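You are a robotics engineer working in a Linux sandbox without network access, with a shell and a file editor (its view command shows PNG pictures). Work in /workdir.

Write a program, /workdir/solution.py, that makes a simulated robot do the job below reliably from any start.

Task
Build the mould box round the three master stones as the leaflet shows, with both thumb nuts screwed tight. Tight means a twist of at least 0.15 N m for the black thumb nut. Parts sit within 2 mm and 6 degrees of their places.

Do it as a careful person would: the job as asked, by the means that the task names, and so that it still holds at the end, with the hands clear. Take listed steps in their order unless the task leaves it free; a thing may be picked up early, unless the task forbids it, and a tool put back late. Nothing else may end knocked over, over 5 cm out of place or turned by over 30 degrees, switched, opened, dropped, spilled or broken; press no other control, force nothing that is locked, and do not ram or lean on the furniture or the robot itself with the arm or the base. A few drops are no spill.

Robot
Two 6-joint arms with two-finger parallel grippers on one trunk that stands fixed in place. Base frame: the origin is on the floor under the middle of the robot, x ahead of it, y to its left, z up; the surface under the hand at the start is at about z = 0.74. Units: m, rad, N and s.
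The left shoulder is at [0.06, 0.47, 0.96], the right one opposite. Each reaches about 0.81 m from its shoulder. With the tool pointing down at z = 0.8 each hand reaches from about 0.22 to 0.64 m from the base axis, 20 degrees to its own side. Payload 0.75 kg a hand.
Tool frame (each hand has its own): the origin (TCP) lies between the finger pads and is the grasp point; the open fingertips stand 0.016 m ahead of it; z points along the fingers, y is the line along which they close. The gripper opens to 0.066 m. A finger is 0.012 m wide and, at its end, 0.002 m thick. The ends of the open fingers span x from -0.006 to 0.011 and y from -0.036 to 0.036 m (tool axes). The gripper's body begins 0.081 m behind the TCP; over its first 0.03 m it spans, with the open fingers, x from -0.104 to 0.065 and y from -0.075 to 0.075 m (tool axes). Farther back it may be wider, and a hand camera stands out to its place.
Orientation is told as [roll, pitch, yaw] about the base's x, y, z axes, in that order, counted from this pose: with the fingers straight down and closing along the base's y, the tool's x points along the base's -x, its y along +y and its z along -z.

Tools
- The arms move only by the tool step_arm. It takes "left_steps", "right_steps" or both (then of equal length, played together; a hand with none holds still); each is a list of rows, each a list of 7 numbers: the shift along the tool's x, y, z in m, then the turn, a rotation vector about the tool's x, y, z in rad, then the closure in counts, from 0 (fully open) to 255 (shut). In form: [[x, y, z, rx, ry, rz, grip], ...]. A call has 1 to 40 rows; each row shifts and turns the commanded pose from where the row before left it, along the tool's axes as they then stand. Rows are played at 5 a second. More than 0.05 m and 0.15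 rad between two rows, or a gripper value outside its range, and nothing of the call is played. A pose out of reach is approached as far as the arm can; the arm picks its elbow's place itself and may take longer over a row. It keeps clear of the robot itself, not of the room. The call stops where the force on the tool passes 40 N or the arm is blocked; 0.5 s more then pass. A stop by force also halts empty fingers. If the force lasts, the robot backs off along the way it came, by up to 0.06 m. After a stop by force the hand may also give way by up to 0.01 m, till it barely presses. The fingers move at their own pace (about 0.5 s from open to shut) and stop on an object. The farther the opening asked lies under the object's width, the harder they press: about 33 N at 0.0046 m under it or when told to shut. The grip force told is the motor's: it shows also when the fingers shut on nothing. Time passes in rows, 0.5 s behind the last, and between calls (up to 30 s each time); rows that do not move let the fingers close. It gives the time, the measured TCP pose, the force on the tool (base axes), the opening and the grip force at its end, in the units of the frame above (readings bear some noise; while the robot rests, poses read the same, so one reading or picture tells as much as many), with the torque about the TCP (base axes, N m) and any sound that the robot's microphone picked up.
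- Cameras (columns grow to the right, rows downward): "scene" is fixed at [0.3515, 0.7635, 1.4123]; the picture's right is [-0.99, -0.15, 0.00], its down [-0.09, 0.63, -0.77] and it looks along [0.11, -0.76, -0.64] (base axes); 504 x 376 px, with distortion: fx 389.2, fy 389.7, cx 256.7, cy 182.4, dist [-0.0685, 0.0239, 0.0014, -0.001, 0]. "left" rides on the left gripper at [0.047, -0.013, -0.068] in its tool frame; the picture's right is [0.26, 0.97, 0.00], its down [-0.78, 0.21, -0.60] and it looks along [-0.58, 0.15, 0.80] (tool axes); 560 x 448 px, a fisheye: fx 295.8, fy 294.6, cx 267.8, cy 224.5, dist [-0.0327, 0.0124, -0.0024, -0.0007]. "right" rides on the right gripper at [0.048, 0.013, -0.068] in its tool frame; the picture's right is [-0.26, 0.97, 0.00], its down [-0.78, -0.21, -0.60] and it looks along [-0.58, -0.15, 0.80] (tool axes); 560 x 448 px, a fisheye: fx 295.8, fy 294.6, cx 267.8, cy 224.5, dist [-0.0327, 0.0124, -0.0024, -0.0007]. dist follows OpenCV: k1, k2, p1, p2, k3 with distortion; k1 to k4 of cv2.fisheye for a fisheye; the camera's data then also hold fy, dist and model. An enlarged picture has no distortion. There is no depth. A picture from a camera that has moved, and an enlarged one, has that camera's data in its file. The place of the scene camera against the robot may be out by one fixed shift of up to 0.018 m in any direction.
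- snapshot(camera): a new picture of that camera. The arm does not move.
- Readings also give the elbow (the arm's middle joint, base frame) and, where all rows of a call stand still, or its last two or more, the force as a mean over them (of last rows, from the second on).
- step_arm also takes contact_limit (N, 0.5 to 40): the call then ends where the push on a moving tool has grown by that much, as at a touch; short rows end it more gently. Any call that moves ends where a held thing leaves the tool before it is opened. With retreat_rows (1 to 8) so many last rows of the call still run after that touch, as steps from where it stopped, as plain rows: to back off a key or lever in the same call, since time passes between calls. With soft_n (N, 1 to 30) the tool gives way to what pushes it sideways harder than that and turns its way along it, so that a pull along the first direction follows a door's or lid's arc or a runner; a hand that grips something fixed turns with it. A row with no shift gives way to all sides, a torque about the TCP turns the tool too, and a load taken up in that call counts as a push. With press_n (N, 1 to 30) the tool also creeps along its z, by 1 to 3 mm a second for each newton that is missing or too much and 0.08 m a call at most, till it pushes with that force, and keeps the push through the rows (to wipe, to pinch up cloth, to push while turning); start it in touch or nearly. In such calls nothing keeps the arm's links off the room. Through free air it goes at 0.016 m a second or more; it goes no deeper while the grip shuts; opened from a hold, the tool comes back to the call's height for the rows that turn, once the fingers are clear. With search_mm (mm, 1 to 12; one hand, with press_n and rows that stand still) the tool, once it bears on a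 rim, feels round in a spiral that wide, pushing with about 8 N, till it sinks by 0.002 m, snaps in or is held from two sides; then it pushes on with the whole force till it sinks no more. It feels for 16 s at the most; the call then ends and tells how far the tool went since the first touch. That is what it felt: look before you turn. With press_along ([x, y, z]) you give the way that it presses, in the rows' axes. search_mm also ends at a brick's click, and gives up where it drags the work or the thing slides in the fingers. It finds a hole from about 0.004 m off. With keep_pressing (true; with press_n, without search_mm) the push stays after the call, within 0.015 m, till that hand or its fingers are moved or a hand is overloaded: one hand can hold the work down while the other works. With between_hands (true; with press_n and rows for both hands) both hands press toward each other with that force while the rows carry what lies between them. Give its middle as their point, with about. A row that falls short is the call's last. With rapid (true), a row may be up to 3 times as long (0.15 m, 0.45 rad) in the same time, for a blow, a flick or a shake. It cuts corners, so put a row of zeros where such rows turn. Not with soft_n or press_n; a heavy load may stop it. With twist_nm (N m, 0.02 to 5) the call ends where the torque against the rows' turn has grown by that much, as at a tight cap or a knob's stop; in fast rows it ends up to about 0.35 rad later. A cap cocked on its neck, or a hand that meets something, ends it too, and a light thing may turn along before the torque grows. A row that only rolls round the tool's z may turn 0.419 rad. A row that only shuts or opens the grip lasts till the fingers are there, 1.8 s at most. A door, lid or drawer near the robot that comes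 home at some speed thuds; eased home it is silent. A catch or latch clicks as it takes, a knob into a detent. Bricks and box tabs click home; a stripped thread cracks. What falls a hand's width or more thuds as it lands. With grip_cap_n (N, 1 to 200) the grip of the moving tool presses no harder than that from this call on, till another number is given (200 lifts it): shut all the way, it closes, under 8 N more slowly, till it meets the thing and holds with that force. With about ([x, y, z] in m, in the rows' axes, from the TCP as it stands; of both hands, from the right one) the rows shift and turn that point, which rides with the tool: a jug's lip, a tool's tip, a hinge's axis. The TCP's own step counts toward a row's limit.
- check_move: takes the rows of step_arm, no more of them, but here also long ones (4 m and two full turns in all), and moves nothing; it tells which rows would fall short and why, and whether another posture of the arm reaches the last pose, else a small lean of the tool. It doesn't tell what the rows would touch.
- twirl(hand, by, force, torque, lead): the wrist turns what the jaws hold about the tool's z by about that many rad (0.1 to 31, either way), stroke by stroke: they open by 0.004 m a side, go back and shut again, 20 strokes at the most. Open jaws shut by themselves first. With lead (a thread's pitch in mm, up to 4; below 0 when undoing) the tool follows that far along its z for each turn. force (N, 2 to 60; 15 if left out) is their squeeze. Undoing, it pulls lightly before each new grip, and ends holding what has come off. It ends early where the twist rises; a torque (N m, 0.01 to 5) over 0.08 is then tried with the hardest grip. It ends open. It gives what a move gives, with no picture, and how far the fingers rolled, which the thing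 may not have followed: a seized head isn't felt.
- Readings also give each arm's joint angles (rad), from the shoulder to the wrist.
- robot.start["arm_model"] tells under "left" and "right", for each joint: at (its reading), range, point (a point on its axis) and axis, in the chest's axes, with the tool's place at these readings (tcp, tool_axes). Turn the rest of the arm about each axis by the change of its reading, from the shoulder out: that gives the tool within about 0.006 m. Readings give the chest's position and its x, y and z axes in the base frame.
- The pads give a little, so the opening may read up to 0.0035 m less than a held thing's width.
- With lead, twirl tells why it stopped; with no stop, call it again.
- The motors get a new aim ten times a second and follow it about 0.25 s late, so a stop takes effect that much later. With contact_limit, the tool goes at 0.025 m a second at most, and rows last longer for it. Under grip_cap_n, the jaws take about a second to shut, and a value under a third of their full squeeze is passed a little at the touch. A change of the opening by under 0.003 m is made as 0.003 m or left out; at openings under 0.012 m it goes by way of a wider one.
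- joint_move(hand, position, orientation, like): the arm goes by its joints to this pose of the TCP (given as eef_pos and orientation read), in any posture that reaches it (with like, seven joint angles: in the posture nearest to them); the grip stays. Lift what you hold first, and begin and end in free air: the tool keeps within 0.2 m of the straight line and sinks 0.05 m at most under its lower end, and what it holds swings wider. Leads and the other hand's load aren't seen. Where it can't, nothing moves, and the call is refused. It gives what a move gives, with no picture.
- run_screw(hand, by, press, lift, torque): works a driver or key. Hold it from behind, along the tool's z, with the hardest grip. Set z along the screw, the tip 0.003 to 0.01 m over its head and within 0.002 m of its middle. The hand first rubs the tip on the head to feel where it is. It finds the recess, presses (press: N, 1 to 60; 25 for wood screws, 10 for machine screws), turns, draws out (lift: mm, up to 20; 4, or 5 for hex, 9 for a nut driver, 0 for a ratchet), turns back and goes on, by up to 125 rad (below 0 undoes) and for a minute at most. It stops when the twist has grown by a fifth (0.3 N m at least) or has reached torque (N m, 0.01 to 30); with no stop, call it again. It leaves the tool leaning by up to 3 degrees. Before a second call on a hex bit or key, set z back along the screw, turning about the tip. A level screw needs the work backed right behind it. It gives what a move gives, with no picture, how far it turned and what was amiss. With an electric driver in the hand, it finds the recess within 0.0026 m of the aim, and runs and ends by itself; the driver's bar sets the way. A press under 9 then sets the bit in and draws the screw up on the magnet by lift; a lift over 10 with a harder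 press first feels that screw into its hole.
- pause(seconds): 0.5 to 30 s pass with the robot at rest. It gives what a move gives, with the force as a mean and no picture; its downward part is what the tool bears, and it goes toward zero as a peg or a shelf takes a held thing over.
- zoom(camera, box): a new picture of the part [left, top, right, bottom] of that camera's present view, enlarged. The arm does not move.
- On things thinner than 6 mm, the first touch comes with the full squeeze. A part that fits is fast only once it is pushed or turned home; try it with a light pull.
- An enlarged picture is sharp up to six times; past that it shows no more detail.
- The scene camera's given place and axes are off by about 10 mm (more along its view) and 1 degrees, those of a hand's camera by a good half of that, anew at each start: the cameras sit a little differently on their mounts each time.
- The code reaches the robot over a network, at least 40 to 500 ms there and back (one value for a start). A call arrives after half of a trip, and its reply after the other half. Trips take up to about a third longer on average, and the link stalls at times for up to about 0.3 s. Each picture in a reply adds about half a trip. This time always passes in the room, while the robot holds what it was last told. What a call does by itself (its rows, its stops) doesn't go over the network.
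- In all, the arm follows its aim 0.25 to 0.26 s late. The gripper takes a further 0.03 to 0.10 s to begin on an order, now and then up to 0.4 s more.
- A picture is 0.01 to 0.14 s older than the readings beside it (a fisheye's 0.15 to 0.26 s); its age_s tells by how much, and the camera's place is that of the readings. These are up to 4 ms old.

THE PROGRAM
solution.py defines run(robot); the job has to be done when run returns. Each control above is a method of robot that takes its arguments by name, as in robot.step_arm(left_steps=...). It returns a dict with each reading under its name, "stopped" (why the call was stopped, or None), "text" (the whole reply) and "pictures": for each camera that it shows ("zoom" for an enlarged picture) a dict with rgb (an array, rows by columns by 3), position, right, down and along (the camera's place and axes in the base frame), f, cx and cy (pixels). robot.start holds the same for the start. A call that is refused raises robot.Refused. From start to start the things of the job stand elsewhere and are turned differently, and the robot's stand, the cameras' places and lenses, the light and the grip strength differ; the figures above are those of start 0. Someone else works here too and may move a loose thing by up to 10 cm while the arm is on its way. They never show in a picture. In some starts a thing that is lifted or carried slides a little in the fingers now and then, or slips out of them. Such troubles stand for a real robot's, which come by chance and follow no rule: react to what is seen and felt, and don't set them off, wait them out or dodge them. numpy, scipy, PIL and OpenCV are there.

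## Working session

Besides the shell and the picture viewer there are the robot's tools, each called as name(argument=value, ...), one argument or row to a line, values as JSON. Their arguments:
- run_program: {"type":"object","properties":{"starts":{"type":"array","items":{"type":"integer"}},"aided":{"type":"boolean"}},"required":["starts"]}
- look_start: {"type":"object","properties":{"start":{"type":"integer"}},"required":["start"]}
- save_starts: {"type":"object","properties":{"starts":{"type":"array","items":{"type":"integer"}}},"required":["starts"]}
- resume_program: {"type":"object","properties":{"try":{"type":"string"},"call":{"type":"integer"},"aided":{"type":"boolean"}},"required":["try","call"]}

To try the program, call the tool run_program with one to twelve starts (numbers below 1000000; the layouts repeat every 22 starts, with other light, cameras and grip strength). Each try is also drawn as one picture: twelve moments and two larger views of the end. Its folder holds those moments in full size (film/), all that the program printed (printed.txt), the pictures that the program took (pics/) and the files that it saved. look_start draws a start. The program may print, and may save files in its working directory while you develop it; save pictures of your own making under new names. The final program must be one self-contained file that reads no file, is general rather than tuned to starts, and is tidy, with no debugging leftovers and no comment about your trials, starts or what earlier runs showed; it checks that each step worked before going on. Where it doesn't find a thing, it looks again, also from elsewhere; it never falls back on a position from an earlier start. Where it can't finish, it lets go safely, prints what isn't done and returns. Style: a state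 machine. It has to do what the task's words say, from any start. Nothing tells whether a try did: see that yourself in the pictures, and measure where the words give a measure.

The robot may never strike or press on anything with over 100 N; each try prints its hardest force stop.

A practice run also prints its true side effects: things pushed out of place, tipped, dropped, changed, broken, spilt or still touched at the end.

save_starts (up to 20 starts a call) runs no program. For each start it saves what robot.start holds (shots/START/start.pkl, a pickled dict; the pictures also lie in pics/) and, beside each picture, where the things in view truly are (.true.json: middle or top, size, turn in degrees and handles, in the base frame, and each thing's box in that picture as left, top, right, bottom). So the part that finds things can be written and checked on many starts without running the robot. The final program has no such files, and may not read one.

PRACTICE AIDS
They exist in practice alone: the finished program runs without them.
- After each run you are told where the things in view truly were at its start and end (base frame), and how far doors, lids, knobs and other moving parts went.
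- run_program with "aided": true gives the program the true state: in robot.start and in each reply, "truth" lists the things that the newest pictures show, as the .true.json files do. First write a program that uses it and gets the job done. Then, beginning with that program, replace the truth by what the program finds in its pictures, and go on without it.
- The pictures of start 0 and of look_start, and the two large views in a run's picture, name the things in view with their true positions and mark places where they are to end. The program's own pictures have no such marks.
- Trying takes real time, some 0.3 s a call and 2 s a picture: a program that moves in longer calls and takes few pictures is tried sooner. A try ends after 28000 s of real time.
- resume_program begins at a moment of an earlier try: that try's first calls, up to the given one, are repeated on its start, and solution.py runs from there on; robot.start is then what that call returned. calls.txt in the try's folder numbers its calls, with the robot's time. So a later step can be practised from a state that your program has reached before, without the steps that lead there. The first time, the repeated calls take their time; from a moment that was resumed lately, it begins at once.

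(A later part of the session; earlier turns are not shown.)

run_program(
  starts=[1,0,2,7,4,9],
  aided=true,
)

```text
start 1: the program ran to its end; ended at 430 s after 206 calls; force stops 0; side effects: mould base is still touched; mould oval is still touched; picture: runs/018_start1/film.png
truly, at the start (base frame, m): oval master stone middle [0.327, -0.397, 0.757], turned 158.0 degrees; orange sprue cone middle [0.494, 0.307, 0.768], turned -130.0 degrees; round master stone middle [0.532, -0.4, 0.756], turned 63.0 degrees; orange sprue cone middle [0.543, 0.301, 0.768], turned 125.0 degrees; small master stone middle [0.354, -0.229, 0.758], turned 8.0 degrees; orange sprue cone middle [0.408, 0.285, 0.768], turned -178.0 degrees; long white wall middle [0.443, 0.214, 0.774], turned 0.0 degrees; long white wall middle [0.443, 0.259, 0.774], turned 0.0 degrees; teal cross wall middle [0.503, -0.196, 0.771], turned 0.0 degrees; teal cross wall middle [0.503, -0.243, 0.771], turned 0.0 degrees; teal cross wall middle [0.503, -0.29, 0.771], turned 0.0 degrees; teal cross wall middle [0.503, -0.337, 0.771], turned 0.0 degrees; black thumb nut middle [0.363, 0.364, 0.757], turned -143.0 degrees; black thumb nut middle [0.482, 0.379, 0.757], turned 104.0 degrees; mould box base middle [0.463, 0.009, 0.785], turned -90.0 degrees; casting work board middle [0.443, 0.009, 0.754], turned -90.0 degrees
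truly, at the end (base frame, m): oval master stone middle [0.453, 0.089, 0.769], turned -92.0 degrees; orange sprue cone middle [0.494, 0.307, 0.768], turned -130.0 degrees; round master stone middle [0.532, -0.4, 0.756], turned 63.0 degrees; orange sprue cone middle [0.543, 0.301, 0.768], turned 125.0 degrees; small master stone middle [0.354, -0.229, 0.758], turned 8.0 degrees; orange sprue cone middle [0.408, 0.285, 0.768], turned -178.0 degrees; long white wall middle [0.443, 0.214, 0.774], turned 0.0 degrees; long white wall middle [0.443, 0.259, 0.774], turned 0.0 degrees; teal cross wall middle [0.503, -0.196, 0.771], turned 0.0 degrees; teal cross wall middle [0.503, -0.243, 0.771], turned 0.0 degrees; teal cross wall middle [0.503, -0.29, 0.771], turned 0.0 degrees; teal cross wall middle [0.503, -0.337, 0.771], turned 0.0 degrees; black thumb nut middle [0.363, 0.364, 0.757], turned -143.0 degrees; black thumb nut middle [0.482, 0.379, 0.757], turned 104.0 degrees; casting work board middle [0.443, 0.009, 0.754], turned -90.0 degrees; mould box base middle [0.453, 0.007, 0.785], turned -90.0 degrees
calls 206 t 428.6 real 607 seated 0 setbacks 0

start 0: the program ran to its end; ended at 377 s after 210 calls; force stops 0; side effects: mould small is still touched; picture: runs/018_start0/film.png
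truly, at the start (base frame, m): oval master stone middle [0.383, -0.349, 0.758], turned -93.0 degrees; orange sprue cone middle [0.37, 0.305, 0.768], turned 78.0 degrees; round master stone middle [0.361, -0.165, 0.758], turned -24.0 degrees; orange sprue cone middle [0.434, 0.355, 0.768], turned -52.0 degrees; small master stone middle [0.37, -0.01, 0.758], turned -32.0 degrees; orange sprue cone middle [0.464, 0.299, 0.768], turned -119.0 degrees; long white wall middle [0.493, 0.214, 0.774], turned 0.0 degrees; long white wall middle [0.493, 0.259, 0.774], turned 0.0 degrees; teal cross wall middle [0.553, -0.196, 0.771], turned 0.0 degrees; teal cross wall middle [0.553, -0.243, 0.771], turned 0.0 degrees; teal cross wall middle [0.553, -0.29, 0.771], turned 0.0 degrees; teal cross wall middle [0.553, -0.337, 0.771], turned 0.0 degrees; black thumb nut middle [0.619, 0.303, 0.757], turned 88.0 degrees; black thumb nut middle [0.626, 0.415, 0.755], turned -162.0 degrees; mould box base middle [0.513, 0.009, 0.785], turned -90.0 degrees; casting work board middle [0.493, 0.009, 0.754], turned -90.0 degrees
truly, at the end (base frame, m): oval master stone middle [0.385, 0.088, 0.758], turned 150.0 degrees; orange sprue cone middle [0.37, 0.305, 0.768], turned 78.0 degrees; round master stone middle [0.361, -0.165, 0.758], turned -24.0 degrees; orange sprue cone middle [0.434, 0.355, 0.768], turned -52.0 degrees; small master stone middle [0.521, -0.09, 0.773], turned -94.0 degrees; orange sprue cone middle [0.464, 0.299, 0.768], turned -119.0 degrees; long white wall middle [0.493, 0.214, 0.774], turned 0.0 degrees; long white wall middle [0.493, 0.259, 0.774], turned 0.0 degrees; teal cross wall middle [0.553, -0.196, 0.771], turned 0.0 degrees; teal cross wall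 middle [0.553, -0.243, 0.771], turned 0.0 degrees; teal cross wall middle [0.553, -0.29, 0.771], turned 0.0 degrees; teal cross wall middle [0.553, -0.337, 0.771], turned 0.0 degrees; black thumb nut middle [0.619, 0.303, 0.757], turned 88.0 degrees; black thumb nut middle [0.627, 0.416, 0.754], turned -162.0 degrees; mould box base middle [0.52, -0.018, 0.785], turned -93.0 degrees; casting work board middle [0.493, 0.009, 0.754], turned -90.0 degrees
calls 210 t 376.4 real 609 seated 0 setbacks 0

start 2: the program ran to its end; ended at 325 s after 182 calls; force stops 0; side effects: mould oval is still touched; picture: runs/018_start2/film.png
truly, at the start (base frame, m): oval master stone middle [0.358, -0.381, 0.758], turned -86.0 degrees; orange sprue cone middle [0.367, 0.271, 0.768], turned -34.0 degrees; round master stone middle [0.294, -0.477, 0.758], turned 14.0 degrees; orange sprue cone middle [0.583, -0.04, 0.768], turned 135.0 degrees; small master stone middle [0.285, -0.179, 0.756], turned -152.0 degrees; orange sprue cone middle [0.309, 0.191, 0.768], turned 84.0 degrees; long white wall middle [0.443, 0.114, 0.774], turned 0.0 degrees; long white wall middle [0.443, 0.159, 0.774], turned 0.0 degrees; teal cross wall middle [0.503, -0.296, 0.771], turned 0.0 degrees; teal cross wall middle [0.503, -0.343, 0.771], turned 0.0 degrees; teal cross wall middle [0.503, -0.39, 0.771], turned 0.0 degrees; teal cross wall middle [0.503, -0.437, 0.771], turned 0.0 degrees; black thumb nut middle [0.41, 0.287, 0.757], turned 100.0 degrees; black thumb nut middle [0.284, 0.073, 0.754], turned -16.0 degrees; casting work board middle [0.443, -0.091, 0.754], turned -90.0 degrees; mould box base middle [0.463, -0.091, 0.785], turned -90.0 degrees
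truly, at the end (base frame, m): oval master stone middle [0.48, 0.006, 0.788], turned -97.0 degrees; orange sprue cone middle [0.367, 0.271, 0.768], turned -34.0 degrees; orange sprue cone middle [0.583, -0.04, 0.768], turned 135.0 degrees; small master stone middle [0.285, -0.179, 0.756], turned -152.0 degrees; orange sprue cone middle [0.309, 0.191, 0.768], turned 84.0 degrees; long white wall middle [0.443, 0.114, 0.774], turned 0.0 degrees; long white wall middle [0.443, 0.159, 0.774], turned 0.0 degrees; teal cross wall middle [0.503, -0.296, 0.771], turned 0.0 degrees; teal cross wall middle [0.503, -0.343, 0.771], turned 0.0 degrees; teal cross wall middle [0.503, -0.39, 0.771], turned 0.0 degrees; teal cross wall middle [0.503, -0.437, 0.771], turned 0.0 degrees; black thumb nut middle [0.41, 0.287, 0.757], turned 100.0 degrees; black thumb nut middle [0.284, 0.073, 0.754], turned -16.0 degrees; mould box base middle [0.471, -0.078, 0.785], turned -97.0 degrees; casting work board middle [0.443, -0.091, 0.754], turned -90.0 degrees; mould box leaflet middle [0.768, -0.143, 0.873], turned -107.0 degrees
Traceback (most recent call last):
  File "solution.py", line 2025, in run
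    if 'experiment' in globals(): experiment(job,state)
                                  ~~~~~~~~~~^^^^^^^^^^^
  File "solution.py", line 2059, in experiment
    hands.settle(arm,tipped(7*MM,3*MM,rim+2.5*MM),.8*MM)
    ~~~~~~~~~~~~^^^^^^^^^^^^^^^^^^^^^^^^^^^^^^^^^^^^^^^^
  File "solution.py", line 1736, in settle
    self.rig.line(arm, goal @ inv(arm.grip))
    ~~~~~~~~~~~~~^^^^^^^^^^^^^^^^^^^^^^^^^^^
  File "solution.py", line 1164, in line
    self.follow(arm, arm.joints_for(np.array(tools)), free)
    ~~~~~~~~~~~^^^^^^^^^^^^^^^^^^^^^^^^^^^^^^^^^^^^^^^^^^^^
  File "solution.py", line 1149, in follow
    raise Setback(f"the {arm.side} arm can't reach there")
<run_path>.Setback: the right arm can't reach there

calls 182 t 324.4 real 497 seated 0 setbacks 0

start 7: the program ran to its end; ended at 407 s after 205 calls; force stops 0; side effects: mould long0 is still touched; picture: runs/018_start7/film.png
truly, at the start (base frame, m): oval master stone middle [0.326, -0.295, 0.758], turned -108.0 degrees; orange sprue cone middle [0.59, 0.416, 0.759], turned -52.0 degrees; round master stone middle [0.504, -0.395, 0.757], turned 73.0 degrees; orange sprue cone middle [0.457, 0.417, 0.759], turned -82.0 degrees; small master stone middle [0.3, -0.066, 0.758], turned 134.0 degrees; orange sprue cone middle [0.535, 0.317, 0.768], turned -38.0 degrees; long white wall middle [0.443, 0.214, 0.774], turned 0.0 degrees; long white wall middle [0.443, 0.259, 0.774], turned 0.0 degrees; teal cross wall middle [0.503, -0.196, 0.771], turned 0.0 degrees; teal cross wall middle [0.503, -0.243, 0.771], turned 0.0 degrees; teal cross wall middle [0.503, -0.29, 0.771], turned 0.0 degrees; teal cross wall middle [0.503, -0.337, 0.771], turned 0.0 degrees; black thumb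 nut middle [0.288, 0.069, 0.755], turned 62.0 degrees; black thumb nut middle [0.354, 0.062, 0.757], turned 94.0 degrees; mould box base middle [0.463, 0.009, 0.785], turned -90.0 degrees; casting work board middle [0.443, 0.009, 0.754], turned -90.0 degrees
truly, at the end (base frame, m): oval master stone middle [0.326, -0.295, 0.758], turned -108.0 degrees; orange sprue cone middle [0.59, 0.416, 0.759], turned -52.0 degrees; round master stone middle [0.504, -0.396, 0.757], turned 74.0 degrees; orange sprue cone middle [0.457, 0.417, 0.759], turned -82.0 degrees; small master stone middle [0.3, -0.066, 0.758], turned 134.0 degrees; orange sprue cone middle [0.535, 0.317, 0.768], turned -38.0 degrees; long white wall middle [0.485, 0.011, 0.786], turned -86.0 degrees; long white wall middle [0.443, 0.259, 0.774], turned 0.0 degrees; teal cross wall middle [0.503, -0.196, 0.771], turned 0.0 degrees; teal cross wall middle [0.503, -0.243, 0.771], turned 0.0 degrees; teal cross wall middle [0.503, -0.29, 0.771], turned 0.0 degrees; teal cross wall middle [0.503, -0.337, 0.771], turned 0.0 degrees; black thumb nut middle [0.287, 0.069, 0.755], turned 61.0 degrees; black thumb nut middle [0.324, 0.06, 0.757], turned 104.0 degrees; casting work board middle [0.443, 0.009, 0.754], turned -90.0 degrees; mould box base middle [0.429, 0.012, 0.785], turned -86.0 degrees
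calls 205 t 406.6 real 654 seated 0 setbacks 0

start 4: the program ran to its end; ended at 469 s after 214 calls; force stops 0; side effects: mould long0 is still touched; picture: runs/018_start4/film.png
truly, at the start (base frame, m): oval master stone middle [0.49, -0.388, 0.758], turned -89.0 degrees; orange sprue cone middle [0.581, 0.096, 0.768], turned 63.0 degrees; round master stone middle [0.337, -0.215, 0.758], turned 164.0 degrees; orange sprue cone middle [0.486, 0.303, 0.768], turned -4.0 degrees; small master stone middle [0.29, 0.109, 0.758], turned -86.0 degrees; orange sprue cone middle [0.331, 0.366, 0.768], turned 65.0 degrees; long white wall middle [0.443, 0.214, 0.774], turned 0.0 degrees; long white wall middle [0.443, 0.259, 0.774], turned 0.0 degrees; teal cross wall middle [0.503, -0.196, 0.771], turned 0.0 degrees; teal cross wall middle [0.503, -0.243, 0.771], turned 0.0 degrees; teal cross wall middle [0.503, -0.29, 0.771], turned 0.0 degrees; teal cross wall middle [0.503, -0.337, 0.771], turned 0.0 degrees; black thumb nut middle [0.579, 0.382, 0.757], turned 52.0 degrees; black thumb nut middle [0.431, 0.404, 0.757], turned -155.0 degrees; mould box base middle [0.463, 0.009, 0.785], turned -90.0 degrees; casting work board middle [0.443, 0.009, 0.754], turned -90.0 degrees
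truly, at the end (base frame, m): oval master stone middle [0.49, -0.388, 0.758], turned -89.0 degrees; orange sprue cone middle [0.581, 0.096, 0.768], turned 63.0 degrees; round master stone middle [0.337, -0.215, 0.758], turned 164.0 degrees; orange sprue cone middle [0.486, 0.303, 0.768], turned -4.0 degrees; small master stone middle [0.289, 0.109, 0.757], turned -86.0 degrees; orange sprue cone middle [0.331, 0.366, 0.768], turned 65.0 degrees; long white wall middle [0.506, 0.007, 0.786], turned -88.0 degrees; long white wall middle [0.443, 0.259, 0.774], turned 0.0 degrees; teal cross wall middle [0.503, -0.196, 0.771], turned 0.0 degrees; teal cross wall middle [0.503, -0.243, 0.771], turned 0.0 degrees; teal cross wall middle [0.503, -0.29, 0.771], turned 0.0 degrees; teal cross wall middle [0.503, -0.337, 0.771], turned 0.0 degrees; black thumb nut middle [0.431, 0.404, 0.757], turned -155.0 degrees; mould box base middle [0.45, 0.008, 0.785], turned -88.0 degrees; casting work board middle [0.443, 0.009, 0.754], turned -90.0 degrees; mould box leaflet middle [0.743, 0.078, 0.873], turned -85.0 degrees
calls 214 t 467.9 real 754 seated 0 setbacks 0

start 9: the program ran to its end; ended at 407 s after 201 calls; force stops 0; side effects: mould long0 is still touched; picture: runs/018_start9/film.png
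truly, at the start (base frame, m): oval master stone middle [0.369, -0.323, 0.758], turned 132.0 degrees; orange sprue cone middle [0.427, 0.379, 0.748], turned -9.0 degrees; round master stone middle [0.361, -0.418, 0.758], turned 177.0 degrees; orange sprue cone middle [0.371, 0.014, 0.768], turned 166.0 degrees; small master stone middle [0.345, -0.185, 0.758], turned 95.0 degrees; orange sprue cone middle [0.542, 0.26, 0.768], turned 66.0 degrees; long white wall middle [0.493, 0.164, 0.774], turned 0.0 degrees; long white wall middle [0.493, 0.209, 0.774], turned 0.0 degrees; teal cross wall middle [0.553, -0.246, 0.771], turned 0.0 degrees; teal cross wall middle [0.553, -0.293, 0.771], turned 0.0 degrees; teal cross wall middle [0.553, -0.34, 0.771], turned 0.0 degrees; teal cross wall middle [0.553, -0.387, 0.771], turned 0.0 degrees; black thumb nut middle [0.391, 0.292, 0.757], turned 162.0 degrees; black thumb nut middle [0.638, 0.072, 0.757], turned 70.0 degrees; casting work board middle [0.493, -0.041, 0.754], turned -90.0 degrees; mould box base middle [0.513, -0.041, 0.785], turned -90.0 degrees
truly, at the end (base frame, m): oval master stone middle [0.369, -0.323, 0.758], turned 132.0 degrees; orange sprue cone middle [0.427, 0.379, 0.748], turned -9.0 degrees; round master stone middle [0.361, -0.418, 0.758], turned 177.0 degrees; orange sprue cone middle [0.371, 0.014, 0.768], turned 166.0 degrees; small master stone middle [0.345, -0.185, 0.758], turned 95.0 degrees; orange sprue cone middle [0.542, 0.26, 0.768], turned 66.0 degrees; long white wall middle [0.448, -0.019, 0.786], turned -89.0 degrees; long white wall middle [0.493, 0.209, 0.774], turned 0.0 degrees; teal cross wall middle [0.553, -0.246, 0.771], turned 0.0 degrees; teal cross wall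 middle [0.553, -0.293, 0.771], turned 0.0 degrees; teal cross wall middle [0.553, -0.34, 0.771], turned 0.0 degrees; teal cross wall middle [0.553, -0.387, 0.771], turned 0.0 degrees; black thumb nut middle [0.391, 0.292, 0.757], turned 162.0 degrees; black thumb nut middle [0.638, 0.072, 0.757], turned 70.0 degrees; mould box base middle [0.504, -0.028, 0.785], turned -89.0 degrees; casting work board middle [0.493, -0.041, 0.754], turned -90.0 degrees
calls 201 t 406.2 real 635 seated 0 setbacks 0
```

```bash
cd /workdir; for d in runs/018*; do echo $d; grep -h " leg " $d/log.txt | tail -1; grep -h RESULT $d/log.txt | cut -d' ' -f3- | sort -s -k3,3; done; grep -h "  search" runs/018*/log.txt | cut -c1-330 | shuf -n 4
```

```text
runs/018_start0
44|90 leg right small stone <369.4 -6.3 756.5 tilt0/-53 yaw58> to small stone <-3.4 0.0 17.6 tilt150/0 yaw180>
small stone A [1.4 -1.0 -0.6] t 8 base [-0.3 0.2 -1.2] grip [0.1 0.1 -0.1 0.0 -0.4 0.1]
small stone A [2.6 4.1 4.4] t 17 base [-0.3 1.0 0.2] grip [-0.2 -0.0 0.1 0.1 -0.3 -0.2]
small stone A [1.4 0.6 1.1] t 12 base [0.6 -0.1 -7.5] grip [0.0 0.1 -0.2 0.1 -0.3 0.1]
small stone A [1.6 5.0 5.2] t 14 base [-0.6 -1.4 3.4] grip [0.0 -0.0 0.0 -0.0 -0.1 -0.0]
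small stone A [2.5 4.6 4.8] t 18 base [0.0 0.0 0.0] grip [-0.2 -0.0 0.0 -0.0 0.1 -0.1]
small stone B [1.4 0.7 1.0] t 6 base [-1.4 -0.1 3.2] grip [0.2 0.1 -0.2 0.0 -0.2 0.0]
small stone B [0.4 4.2 4.6] t 15 base [-1.0 0.2 2.4] grip [-0.1 -0.0 0.0 0.2 -0.3 0.1]
small stone B [1.8 1.2 1.3] t 9 base [-1.0 -0.2 -1.9] grip [0.3 0.1 -0.1 0.0 0.2 0.0]
small stone B [1.8 0.8 1.4] t 7 base [0.2 0.1 -3.1] grip [0.1 0.0 -0.2 -0.0 -0.1 0.0]
small stone B [1.4 4.5 4.9] t 13 base [0.0 0.0 0.0] grip [-0.2 0.0 -0.1 0.2 0.0 0.0]
small stone C [1.5 -0.9 -0.2] t 23 base [3.1 3.6 4.5] grip [-0.7 0.2 -1.3 1.4 1.0 0.1]
small stone C [5.9 4.2 6.1] t 25 base [0.0 0.0 0.0] grip [-1.2 0.2 -1.3 -0.2 1.9 0.6]
small stone C [2.1 -0.5 2.0] t 24 base [4.7 5.2 -4.9] grip [0.1 0.0 -0.4 0.1 -0.7 0.1]
small stone C [1.9 -0.5 2.8] t 20 base [3.0 -3.3 -2.3] grip [0.1 0.0 -0.3 0.0 0.1 0.0]
small stone C [8.4 4.3 4.9] t 22 base [0.0 0.0 0.0] grip [-0.6 0.0 -0.9 0.4 2.9 -0.1]
runs/018_start1
44|100 leg left oval stone <338.9 -109.2 759.0 tilt0/13 yaw-90> to oval stone <-5.2 0.0 17.0 tilt142/0 yaw180>
oval stone A [0.9 -0.4 0.2] t 12 base [-0.6 0.7 1.8] grip [0.3 -0.0 -0.2 -0.0 0.3 0.1]
oval stone A [2.0 2.1 2.3] t 12 base [-1.5 0.2 10.3] grip [0.3 -0.1 -0.5 0.1 0.4 -0.4]
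oval stone A [0.5 0.1 2.7] t 8 base [0.4 0.4 3.5] grip [0.2 -0.0 -0.0 -0.3 2.2 -0.6]
oval stone A [3.6 2.3 6.0] t 21 base [0.8 -0.2 -0.3] grip [1.0 -0.9 -2.1 -0.3 2.7 -0.4]
oval stone A [3.4 2.9 5.2] t 22 base [1.5 -0.6 -0.6] grip [-0.0 0.1 -0.9 -1.4 1.6 -0.0]
oval stone B [1.0 -0.2 0.3] t 11 base [-0.1 0.4 4.1] grip [0.3 -0.0 -0.1 -0.1 0.4 0.1]
oval stone B [0.8 0.7 1.1] t 12 base [0.1 0.4 1.9] grip [0.1 -0.1 -0.1 -0.1 0.4 0.1]
oval stone B [0.9 1.4 1.7] t 8 base [-0.1 0.5 3.6] grip [-0.1 0.0 -0.2 0.3 0.0 -0.0]
oval stone B [1.0 1.6 2.1] t 8 base [-0.6 0.2 9.8] grip [0.1 -0.0 -0.2 0.2 -0.2 -0.0]
oval stone B [0.8 0.9 2.4] t 7 base [0.3 -0.9 -0.8] grip [0.2 -0.1 -0.4 -0.6 -0.7 0.2]
oval stone C [1.6 -0.6 0.9] t 23 base [-0.3 -2.6 25.7] grip [-1.0 -0.1 -1.7 0.3 3.8 0.1]
oval stone C [1.4 -0.8 1.9] t 21 base [-0.1 -2.3 1.7] grip [0.1 -0.1 -0.6 -0.3 4.4 -0.7]
oval stone C [1.3 -0.2 2.6] t 25 base [1.2 -5.3 1.4] grip [-0.4 0.0 -0.3 0.3 0.1 -0.1]
oval stone C [1.0 -0.4 2.9] t 26 base [-1.4 -3.9 1.9] grip [-0.2 0.0 -0.3 -0.1 0.2 0.2]
oval stone C [0.9 -0.7 3.8] t 23 base [4.1 -0.5 -22.1] grip [0.3 -0.1 -0.2 -0.1 -1.0 -0.3]
runs/018_start2
26|56 leg right oval stone <365.4 -383.0 757.9 tilt0/135 yaw-177> to oval stone <10.4 0.0 13.1 tilt145/180 yaw180>
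oval stone A [2.5 -2.1 5.5] t 8 base [0.4 0.3 -0.3] grip [0.4 0.1 -0.3 -0.2 4.8 -0.1]
oval stone A [0.8 -0.1 0.5] t 17 base [0.8 1.2 -2.2] grip [0.0 0.0 -0.1 0.1 0.2 -0.1]
oval stone A [1.7 -0.9 5.6] t 21 base [1.2 2.2 -8.4] grip [0.1 0.0 -0.3 0.2 4.3 -1.3]
oval stone A [1.5 0.4 2.9] t 20 base [0.8 1.2 -8.4] grip [0.1 0.1 -0.0 -0.5 -2.2 0.5]
oval stone A [1.0 1.8 2.6] t 12 base [0.9 2.3 -8.6] grip [-0.0 -0.0 0.0 0.1 -0.0 -0.0]
oval stone B [0.4 -0.7 0.7] t 10 base [-0.1 -0.2 -0.5] grip [0.1 0.1 -0.4 -0.2 1.0 -0.7]
oval stone B [1.1 2.0 2.3] t 14 base [0.4 0.6 -1.9] grip [0.0 -0.0 -0.0 0.1 0.3 -0.2]
oval stone B [0.8 1.1 1.8] t 8 base [1.4 1.4 -5.0] grip [-0.1 -0.0 0.0 0.2 0.4 -0.3]
oval stone B [1.3 0.3 1.7] t 10 base [1.9 1.9 -10.8] grip [-0.1 0.1 0.0 0.3 0.7 -0.4]
oval stone C [2.3 -1.0 1.7] t 21 base [2.2 -2.1 -13.7] grip [0.8 0.0 -2.1 -0.5 -1.2 -0.1]
oval stone C [1.8 -0.2 1.9] t 22 base [1.9 1.5 -4.1] grip [0.3 -0.0 -1.0 0.9 -1.5 0.1]
oval stone C [0.7 -0.2 2.1] t 24 base [3.2 4.0 -6.1] grip [-0.1 -0.0 -0.0 0.0 0.1 -0.0]
oval stone C [2.2 -0.5 4.4] t 21 base [1.5 -1.0 -11.8] grip [0.2 -0.0 -0.5 0.5 0.9 0.5]
runs/018_start4
26|64 leg left long wall <446.5 216.2 774.0 tilt0/0 yaw0> to far long wall <-25.2 0.0 23.5 tilt142/0 yaw180>
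long wall A [1.2 0.2 1.4] t 20 base [0.2 0.3 -0.2] grip [0.1 0.2 -0.4 -0.6 0.1 0.4]
long wall A [0.7 0.3 0.8] t 24 base [0.8 -0.8 -3.0] grip [0.5 -0.1 0.2 0.5 0.5 0.1]
long wall A [1.2 2.7 2.9] t 22 base [-0.9 1.5 6.2] grip [-0.1 0.1 -0.4 -0.2 -0.4 -0.3]
long wall A [1.2 -0.6 3.3] t 20 base [-0.2 0.1 -0.9] grip [-0.8 -0.3 0.3 0.3 -0.6 0.3]
long wall A [4.2 4.2 7.8] t 22 base [-0.4 0.2 1.3] grip [-0.0 0.3 -0.1 -0.6 -0.4 -0.4]
long wall B [3.0 -0.2 1.5] t 16 base [-0.7 1.3 3.5] grip [-0.3 0.1 0.4 -0.3 0.4 -0.2]
long wall B [0.9 0.9 1.5] t 11 base [0.4 0.3 -2.3] grip [0.1 -0.2 0.0 0.4 0.2 0.1]
long wall B [3.1 2.0 4.2] t 20 base [0.2 -0.0 -2.1] grip [-0.3 0.1 0.1 0.0 -0.3 -0.1]
long wall B [2.1 -0.7 8.6] t 20 base [-0.7 0.6 -0.0] grip [-0.9 -0.3 -0.6 0.1 -2.0 0.5]
long wall B [1.6 -2.2 7.2] t 17 base [-0.2 -0.5 0.3] grip [-0.1 -0.3 -1.4 -0.0 -2.0 0.6]
long wall C [9.7 0.8 6.1] t 23 base [-1.2 0.1 -1.3] grip [0.2 -0.2 -0.1 0.3 0.7 0.6]
long wall C [2.9 1.2 5.3] t 27 base [3.1 -1.9 -10.2] grip [-0.7 -0.6 1.0 1.5 1.5 -0.2]
long wall C [10.7 0.0 8.2] t 27 base [-0.9 0.3 -1.5] grip [0.1 -0.6 -0.7 0.2 0.3 0.9]
long wall C [4.1 -1.3 9.2] t 22 base [2.1 -1.1 -9.9] grip [-0.6 -0.7 -0.7 1.4 -1.4 1.1]
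long wall C [4.0 -0.1 7.6] t 27 base [2.7 -1.1 -8.1] grip [0.2 -0.7 -0.0 1.3 0.3 0.6]
runs/018_start7
26|58 leg left long wall <446.3 216.9 774.0 tilt0/0 yaw0> to far long wall <-25.2 0.0 23.5 tilt142/0 yaw180>
long wall A [0.9 1.3 1.4] t 12 base [0.2 0.2 1.2] grip [0.0 0.0 0.1 -0.1 0.3 0.2]
long wall A [7.0 6.3 6.4] t 15 base [-3.6 -1.6 19.9] grip [-0.1 0.0 -0.1 0.3 0.1 0.1]
long wall A [3.9 6.4 6.6] t 18 base [1.1 -1.2 -0.3] grip [-0.2 0.1 0.3 0.1 0.3 1.3]
long wall A [18.1 6.5 7.1] t 20 base [-10.3 0.0 18.6] grip [-0.4 -0.3 0.3 0.1 0.2 1.5]
long wall A [8.7 5.2 7.1] t 20 base [-3.1 -1.0 17.3] grip [0.2 -0.0 0.1 0.2 0.5 0.7]
long wall B [0.7 1.5 1.8] t 15 base [-0.7 0.4 2.4] grip [-0.1 0.3 0.1 -0.3 -0.1 -0.1]
long wall B [1.3 1.0 1.6] t 11 base [-0.4 0.2 3.3] grip [0.0 0.3 0.1 -0.2 0.1 -0.1]
long wall B [1.4 2.7 3.0] t 18 base [-0.5 0.4 -1.8] grip [-0.5 0.1 0.2 -0.2 -0.1 0.2]
long wall B [0.8 1.0 1.9] t 15 base [-0.2 0.2 2.0] grip [-0.0 -0.1 0.1 -0.1 0.1 0.2]
long wall B [1.8 1.2 2.3] t 18 base [-0.3 0.8 1.0] grip [-0.1 0.0 0.0 -0.3 0.2 0.1]
long wall C [4.7 1.9 6.1] t 21 base [-0.2 -0.8 -2.6] grip [0.4 -0.4 0.2 0.8 1.4 0.9]
long wall C [5.5 2.3 5.5] t 24 base [2.1 0.5 -6.4] grip [0.4 -0.3 0.2 1.0 1.2 0.7]
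long wall C [5.6 2.0 6.4] t 25 base [0.1 0.1 -2.6] grip [0.2 -0.3 -0.2 0.6 0.3 0.6]
long wall C [6.9 2.3 5.8] t 24 base [1.4 -0.2 -9.4] grip [-0.1 -0.5 0.5 1.3 1.0 0.5]
long wall C [5.9 1.7 6.4] t 21 base [1.3 -0.2 -7.1] grip [0.4 -0.8 -0.2 1.6 0.9 0.4]
runs/018_start9
26|62 leg left long wall <496.4 162.6 774.0 tilt0/0 yaw-0> to near long wall <-5.2 0.0 23.5 tilt142/0 yaw180>
long wall A [3.7 2.5 2.8] t 19 base [-0.3 0.8 2.2] grip [0.2 -0.1 -0.1 0.5 0.3 0.3]
long wall A [5.4 3.1 3.5] t 17 base [-0.1 2.9 -1.5] grip [-0.2 -0.7 -1.2 -0.4 0.2 2.1]
long wall A [6.9 2.9 5.1] t 18 base [-1.1 1.0 -0.5] grip [-2.2 -0.4 1.8 0.5 -0.3 0.5]
long wall A [5.8 2.9 7.2] t 16 base [-0.1 1.5 0.0] grip [-0.3 0.0 -0.1 -0.3 -0.8 -0.3]
long wall A [3.9 3.7 6.6] t 19 base [-0.1 0.0 1.1] grip [-0.5 -0.1 0.0 0.1 -0.6 -0.5]
long wall B [3.0 3.2 7.6] t 19 base [-0.0 0.0 0.3] grip [-0.1 0.2 -0.0 -0.5 -0.9 -0.7]
long wall B [2.7 2.5 3.5] t 20 base [-0.1 -0.1 1.4] grip [0.1 -0.0 0.1 0.4 -0.0 0.4]
long wall B [3.8 2.5 3.2] t 16 base [-0.8 1.7 2.5] grip [-0.1 -0.2 0.0 0.5 0.0 0.5]
long wall B [2.9 1.9 3.0] t 16 base [-0.4 0.5 1.3] grip [0.1 -0.1 0.1 0.5 0.1 0.4]
long wall B [4.9 3.0 6.6] t 16 base [0.1 0.6 -0.9] grip [-0.1 0.2 -0.2 -0.4 -0.6 -0.2]
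long wall C [5.3 -0.9 -0.8] t 10 base [-0.5 1.4 -2.6] grip [1.0 0.6 0.3 0.4 2.6 -0.6]
long wall C [7.9 -1.5 0.2] t 18 base [-2.0 0.3 -2.9] grip [-2.9 0.5 2.9 0.1 2.9 -0.5]
long wall C [10.1 3.3 6.9] t 16 base [0.2 -0.0 1.2] grip [0.4 -0.1 -0.0 0.2 2.0 0.9]
long wall C [3.6 1.8 3.2] t 23 base [-0.3 0.3 2.1] grip [0.5 -0.2 0.0 0.9 2.6 1.0]
long wall C [4.0 -0.2 4.6] t 22 base [0.7 -0.3 1.4] grip [-2.2 0.1 3.0 0.6 3.4 -0.4]
112|244   search [3.0 -2.7 1.0] None 
61|122   search [7.2 -4.0 -0.0] None 
175|315   search [6.6 -0.3 3.0] None 
132|270   search [6.5 0.8 7.1] None 
```

```bash
cd /workdir; ls; wc -l src/*.py; ls dev runs
```

```text
dev
mont.py
pics
runs
shots
solution.py
src
start0
tools_truth.py
  122 src/a_math.py
  105 src/b_shapes.py
  270 src/c_vision.py
   79 src/d_kin.py
  172 src/e_parts.py
   78 src/f_calib.py
   85 src/g_arm.py
  195 src/h_find.py
  104 src/i_rig.py
   71 src/j_space.py
  181 src/k_bench.py
  159 src/l_plan.py
  125 src/m_skills.py
  212 src/n_job.py
 1958 total
dev:
L.sh
__pycache__
ba.py
build.py
c1.py
d1.py
e1.py
e2.py
e3.py
f1.py
f2.py
fake.py
g0.py
g1.pkl
g1.py
g2.pkl
g2.py
g3.pkl
g3.py
g4.py
g5.pkl
g5.py
h1.pkl
h1.py
h2.py
h3.py
hooks.py
k1.py
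kin.py
lay.py
lay2.py
lib0.py
load.py
m1.py
ov.py
p1.py
p2.py
p3.py
p4.py
pl0.py
pl1.py
r1.py
rec.py
replay.py
rp.py
s1.pkl
s1.py
sh.py
t0.py
tr.py
v1.py
v2.py
v3.py
x1.py
x1a.py
x1b.py
x2.py
x2a.py
x3.py
x3a.py
x3b.py
x4.py

runs:
002_start0
003_start0
005_start9
006_start0
007_start0
008_start4
009_start4
010_start1
010_start4
010_start7
011_start4
012_start1
012_start4
013_start4
014_start4
015_start1
016_start1
017_start0
017_start1
017_start2
017_start7
018_start0
018_start1
018_start2
018_start4
018_start7
018_start9
```

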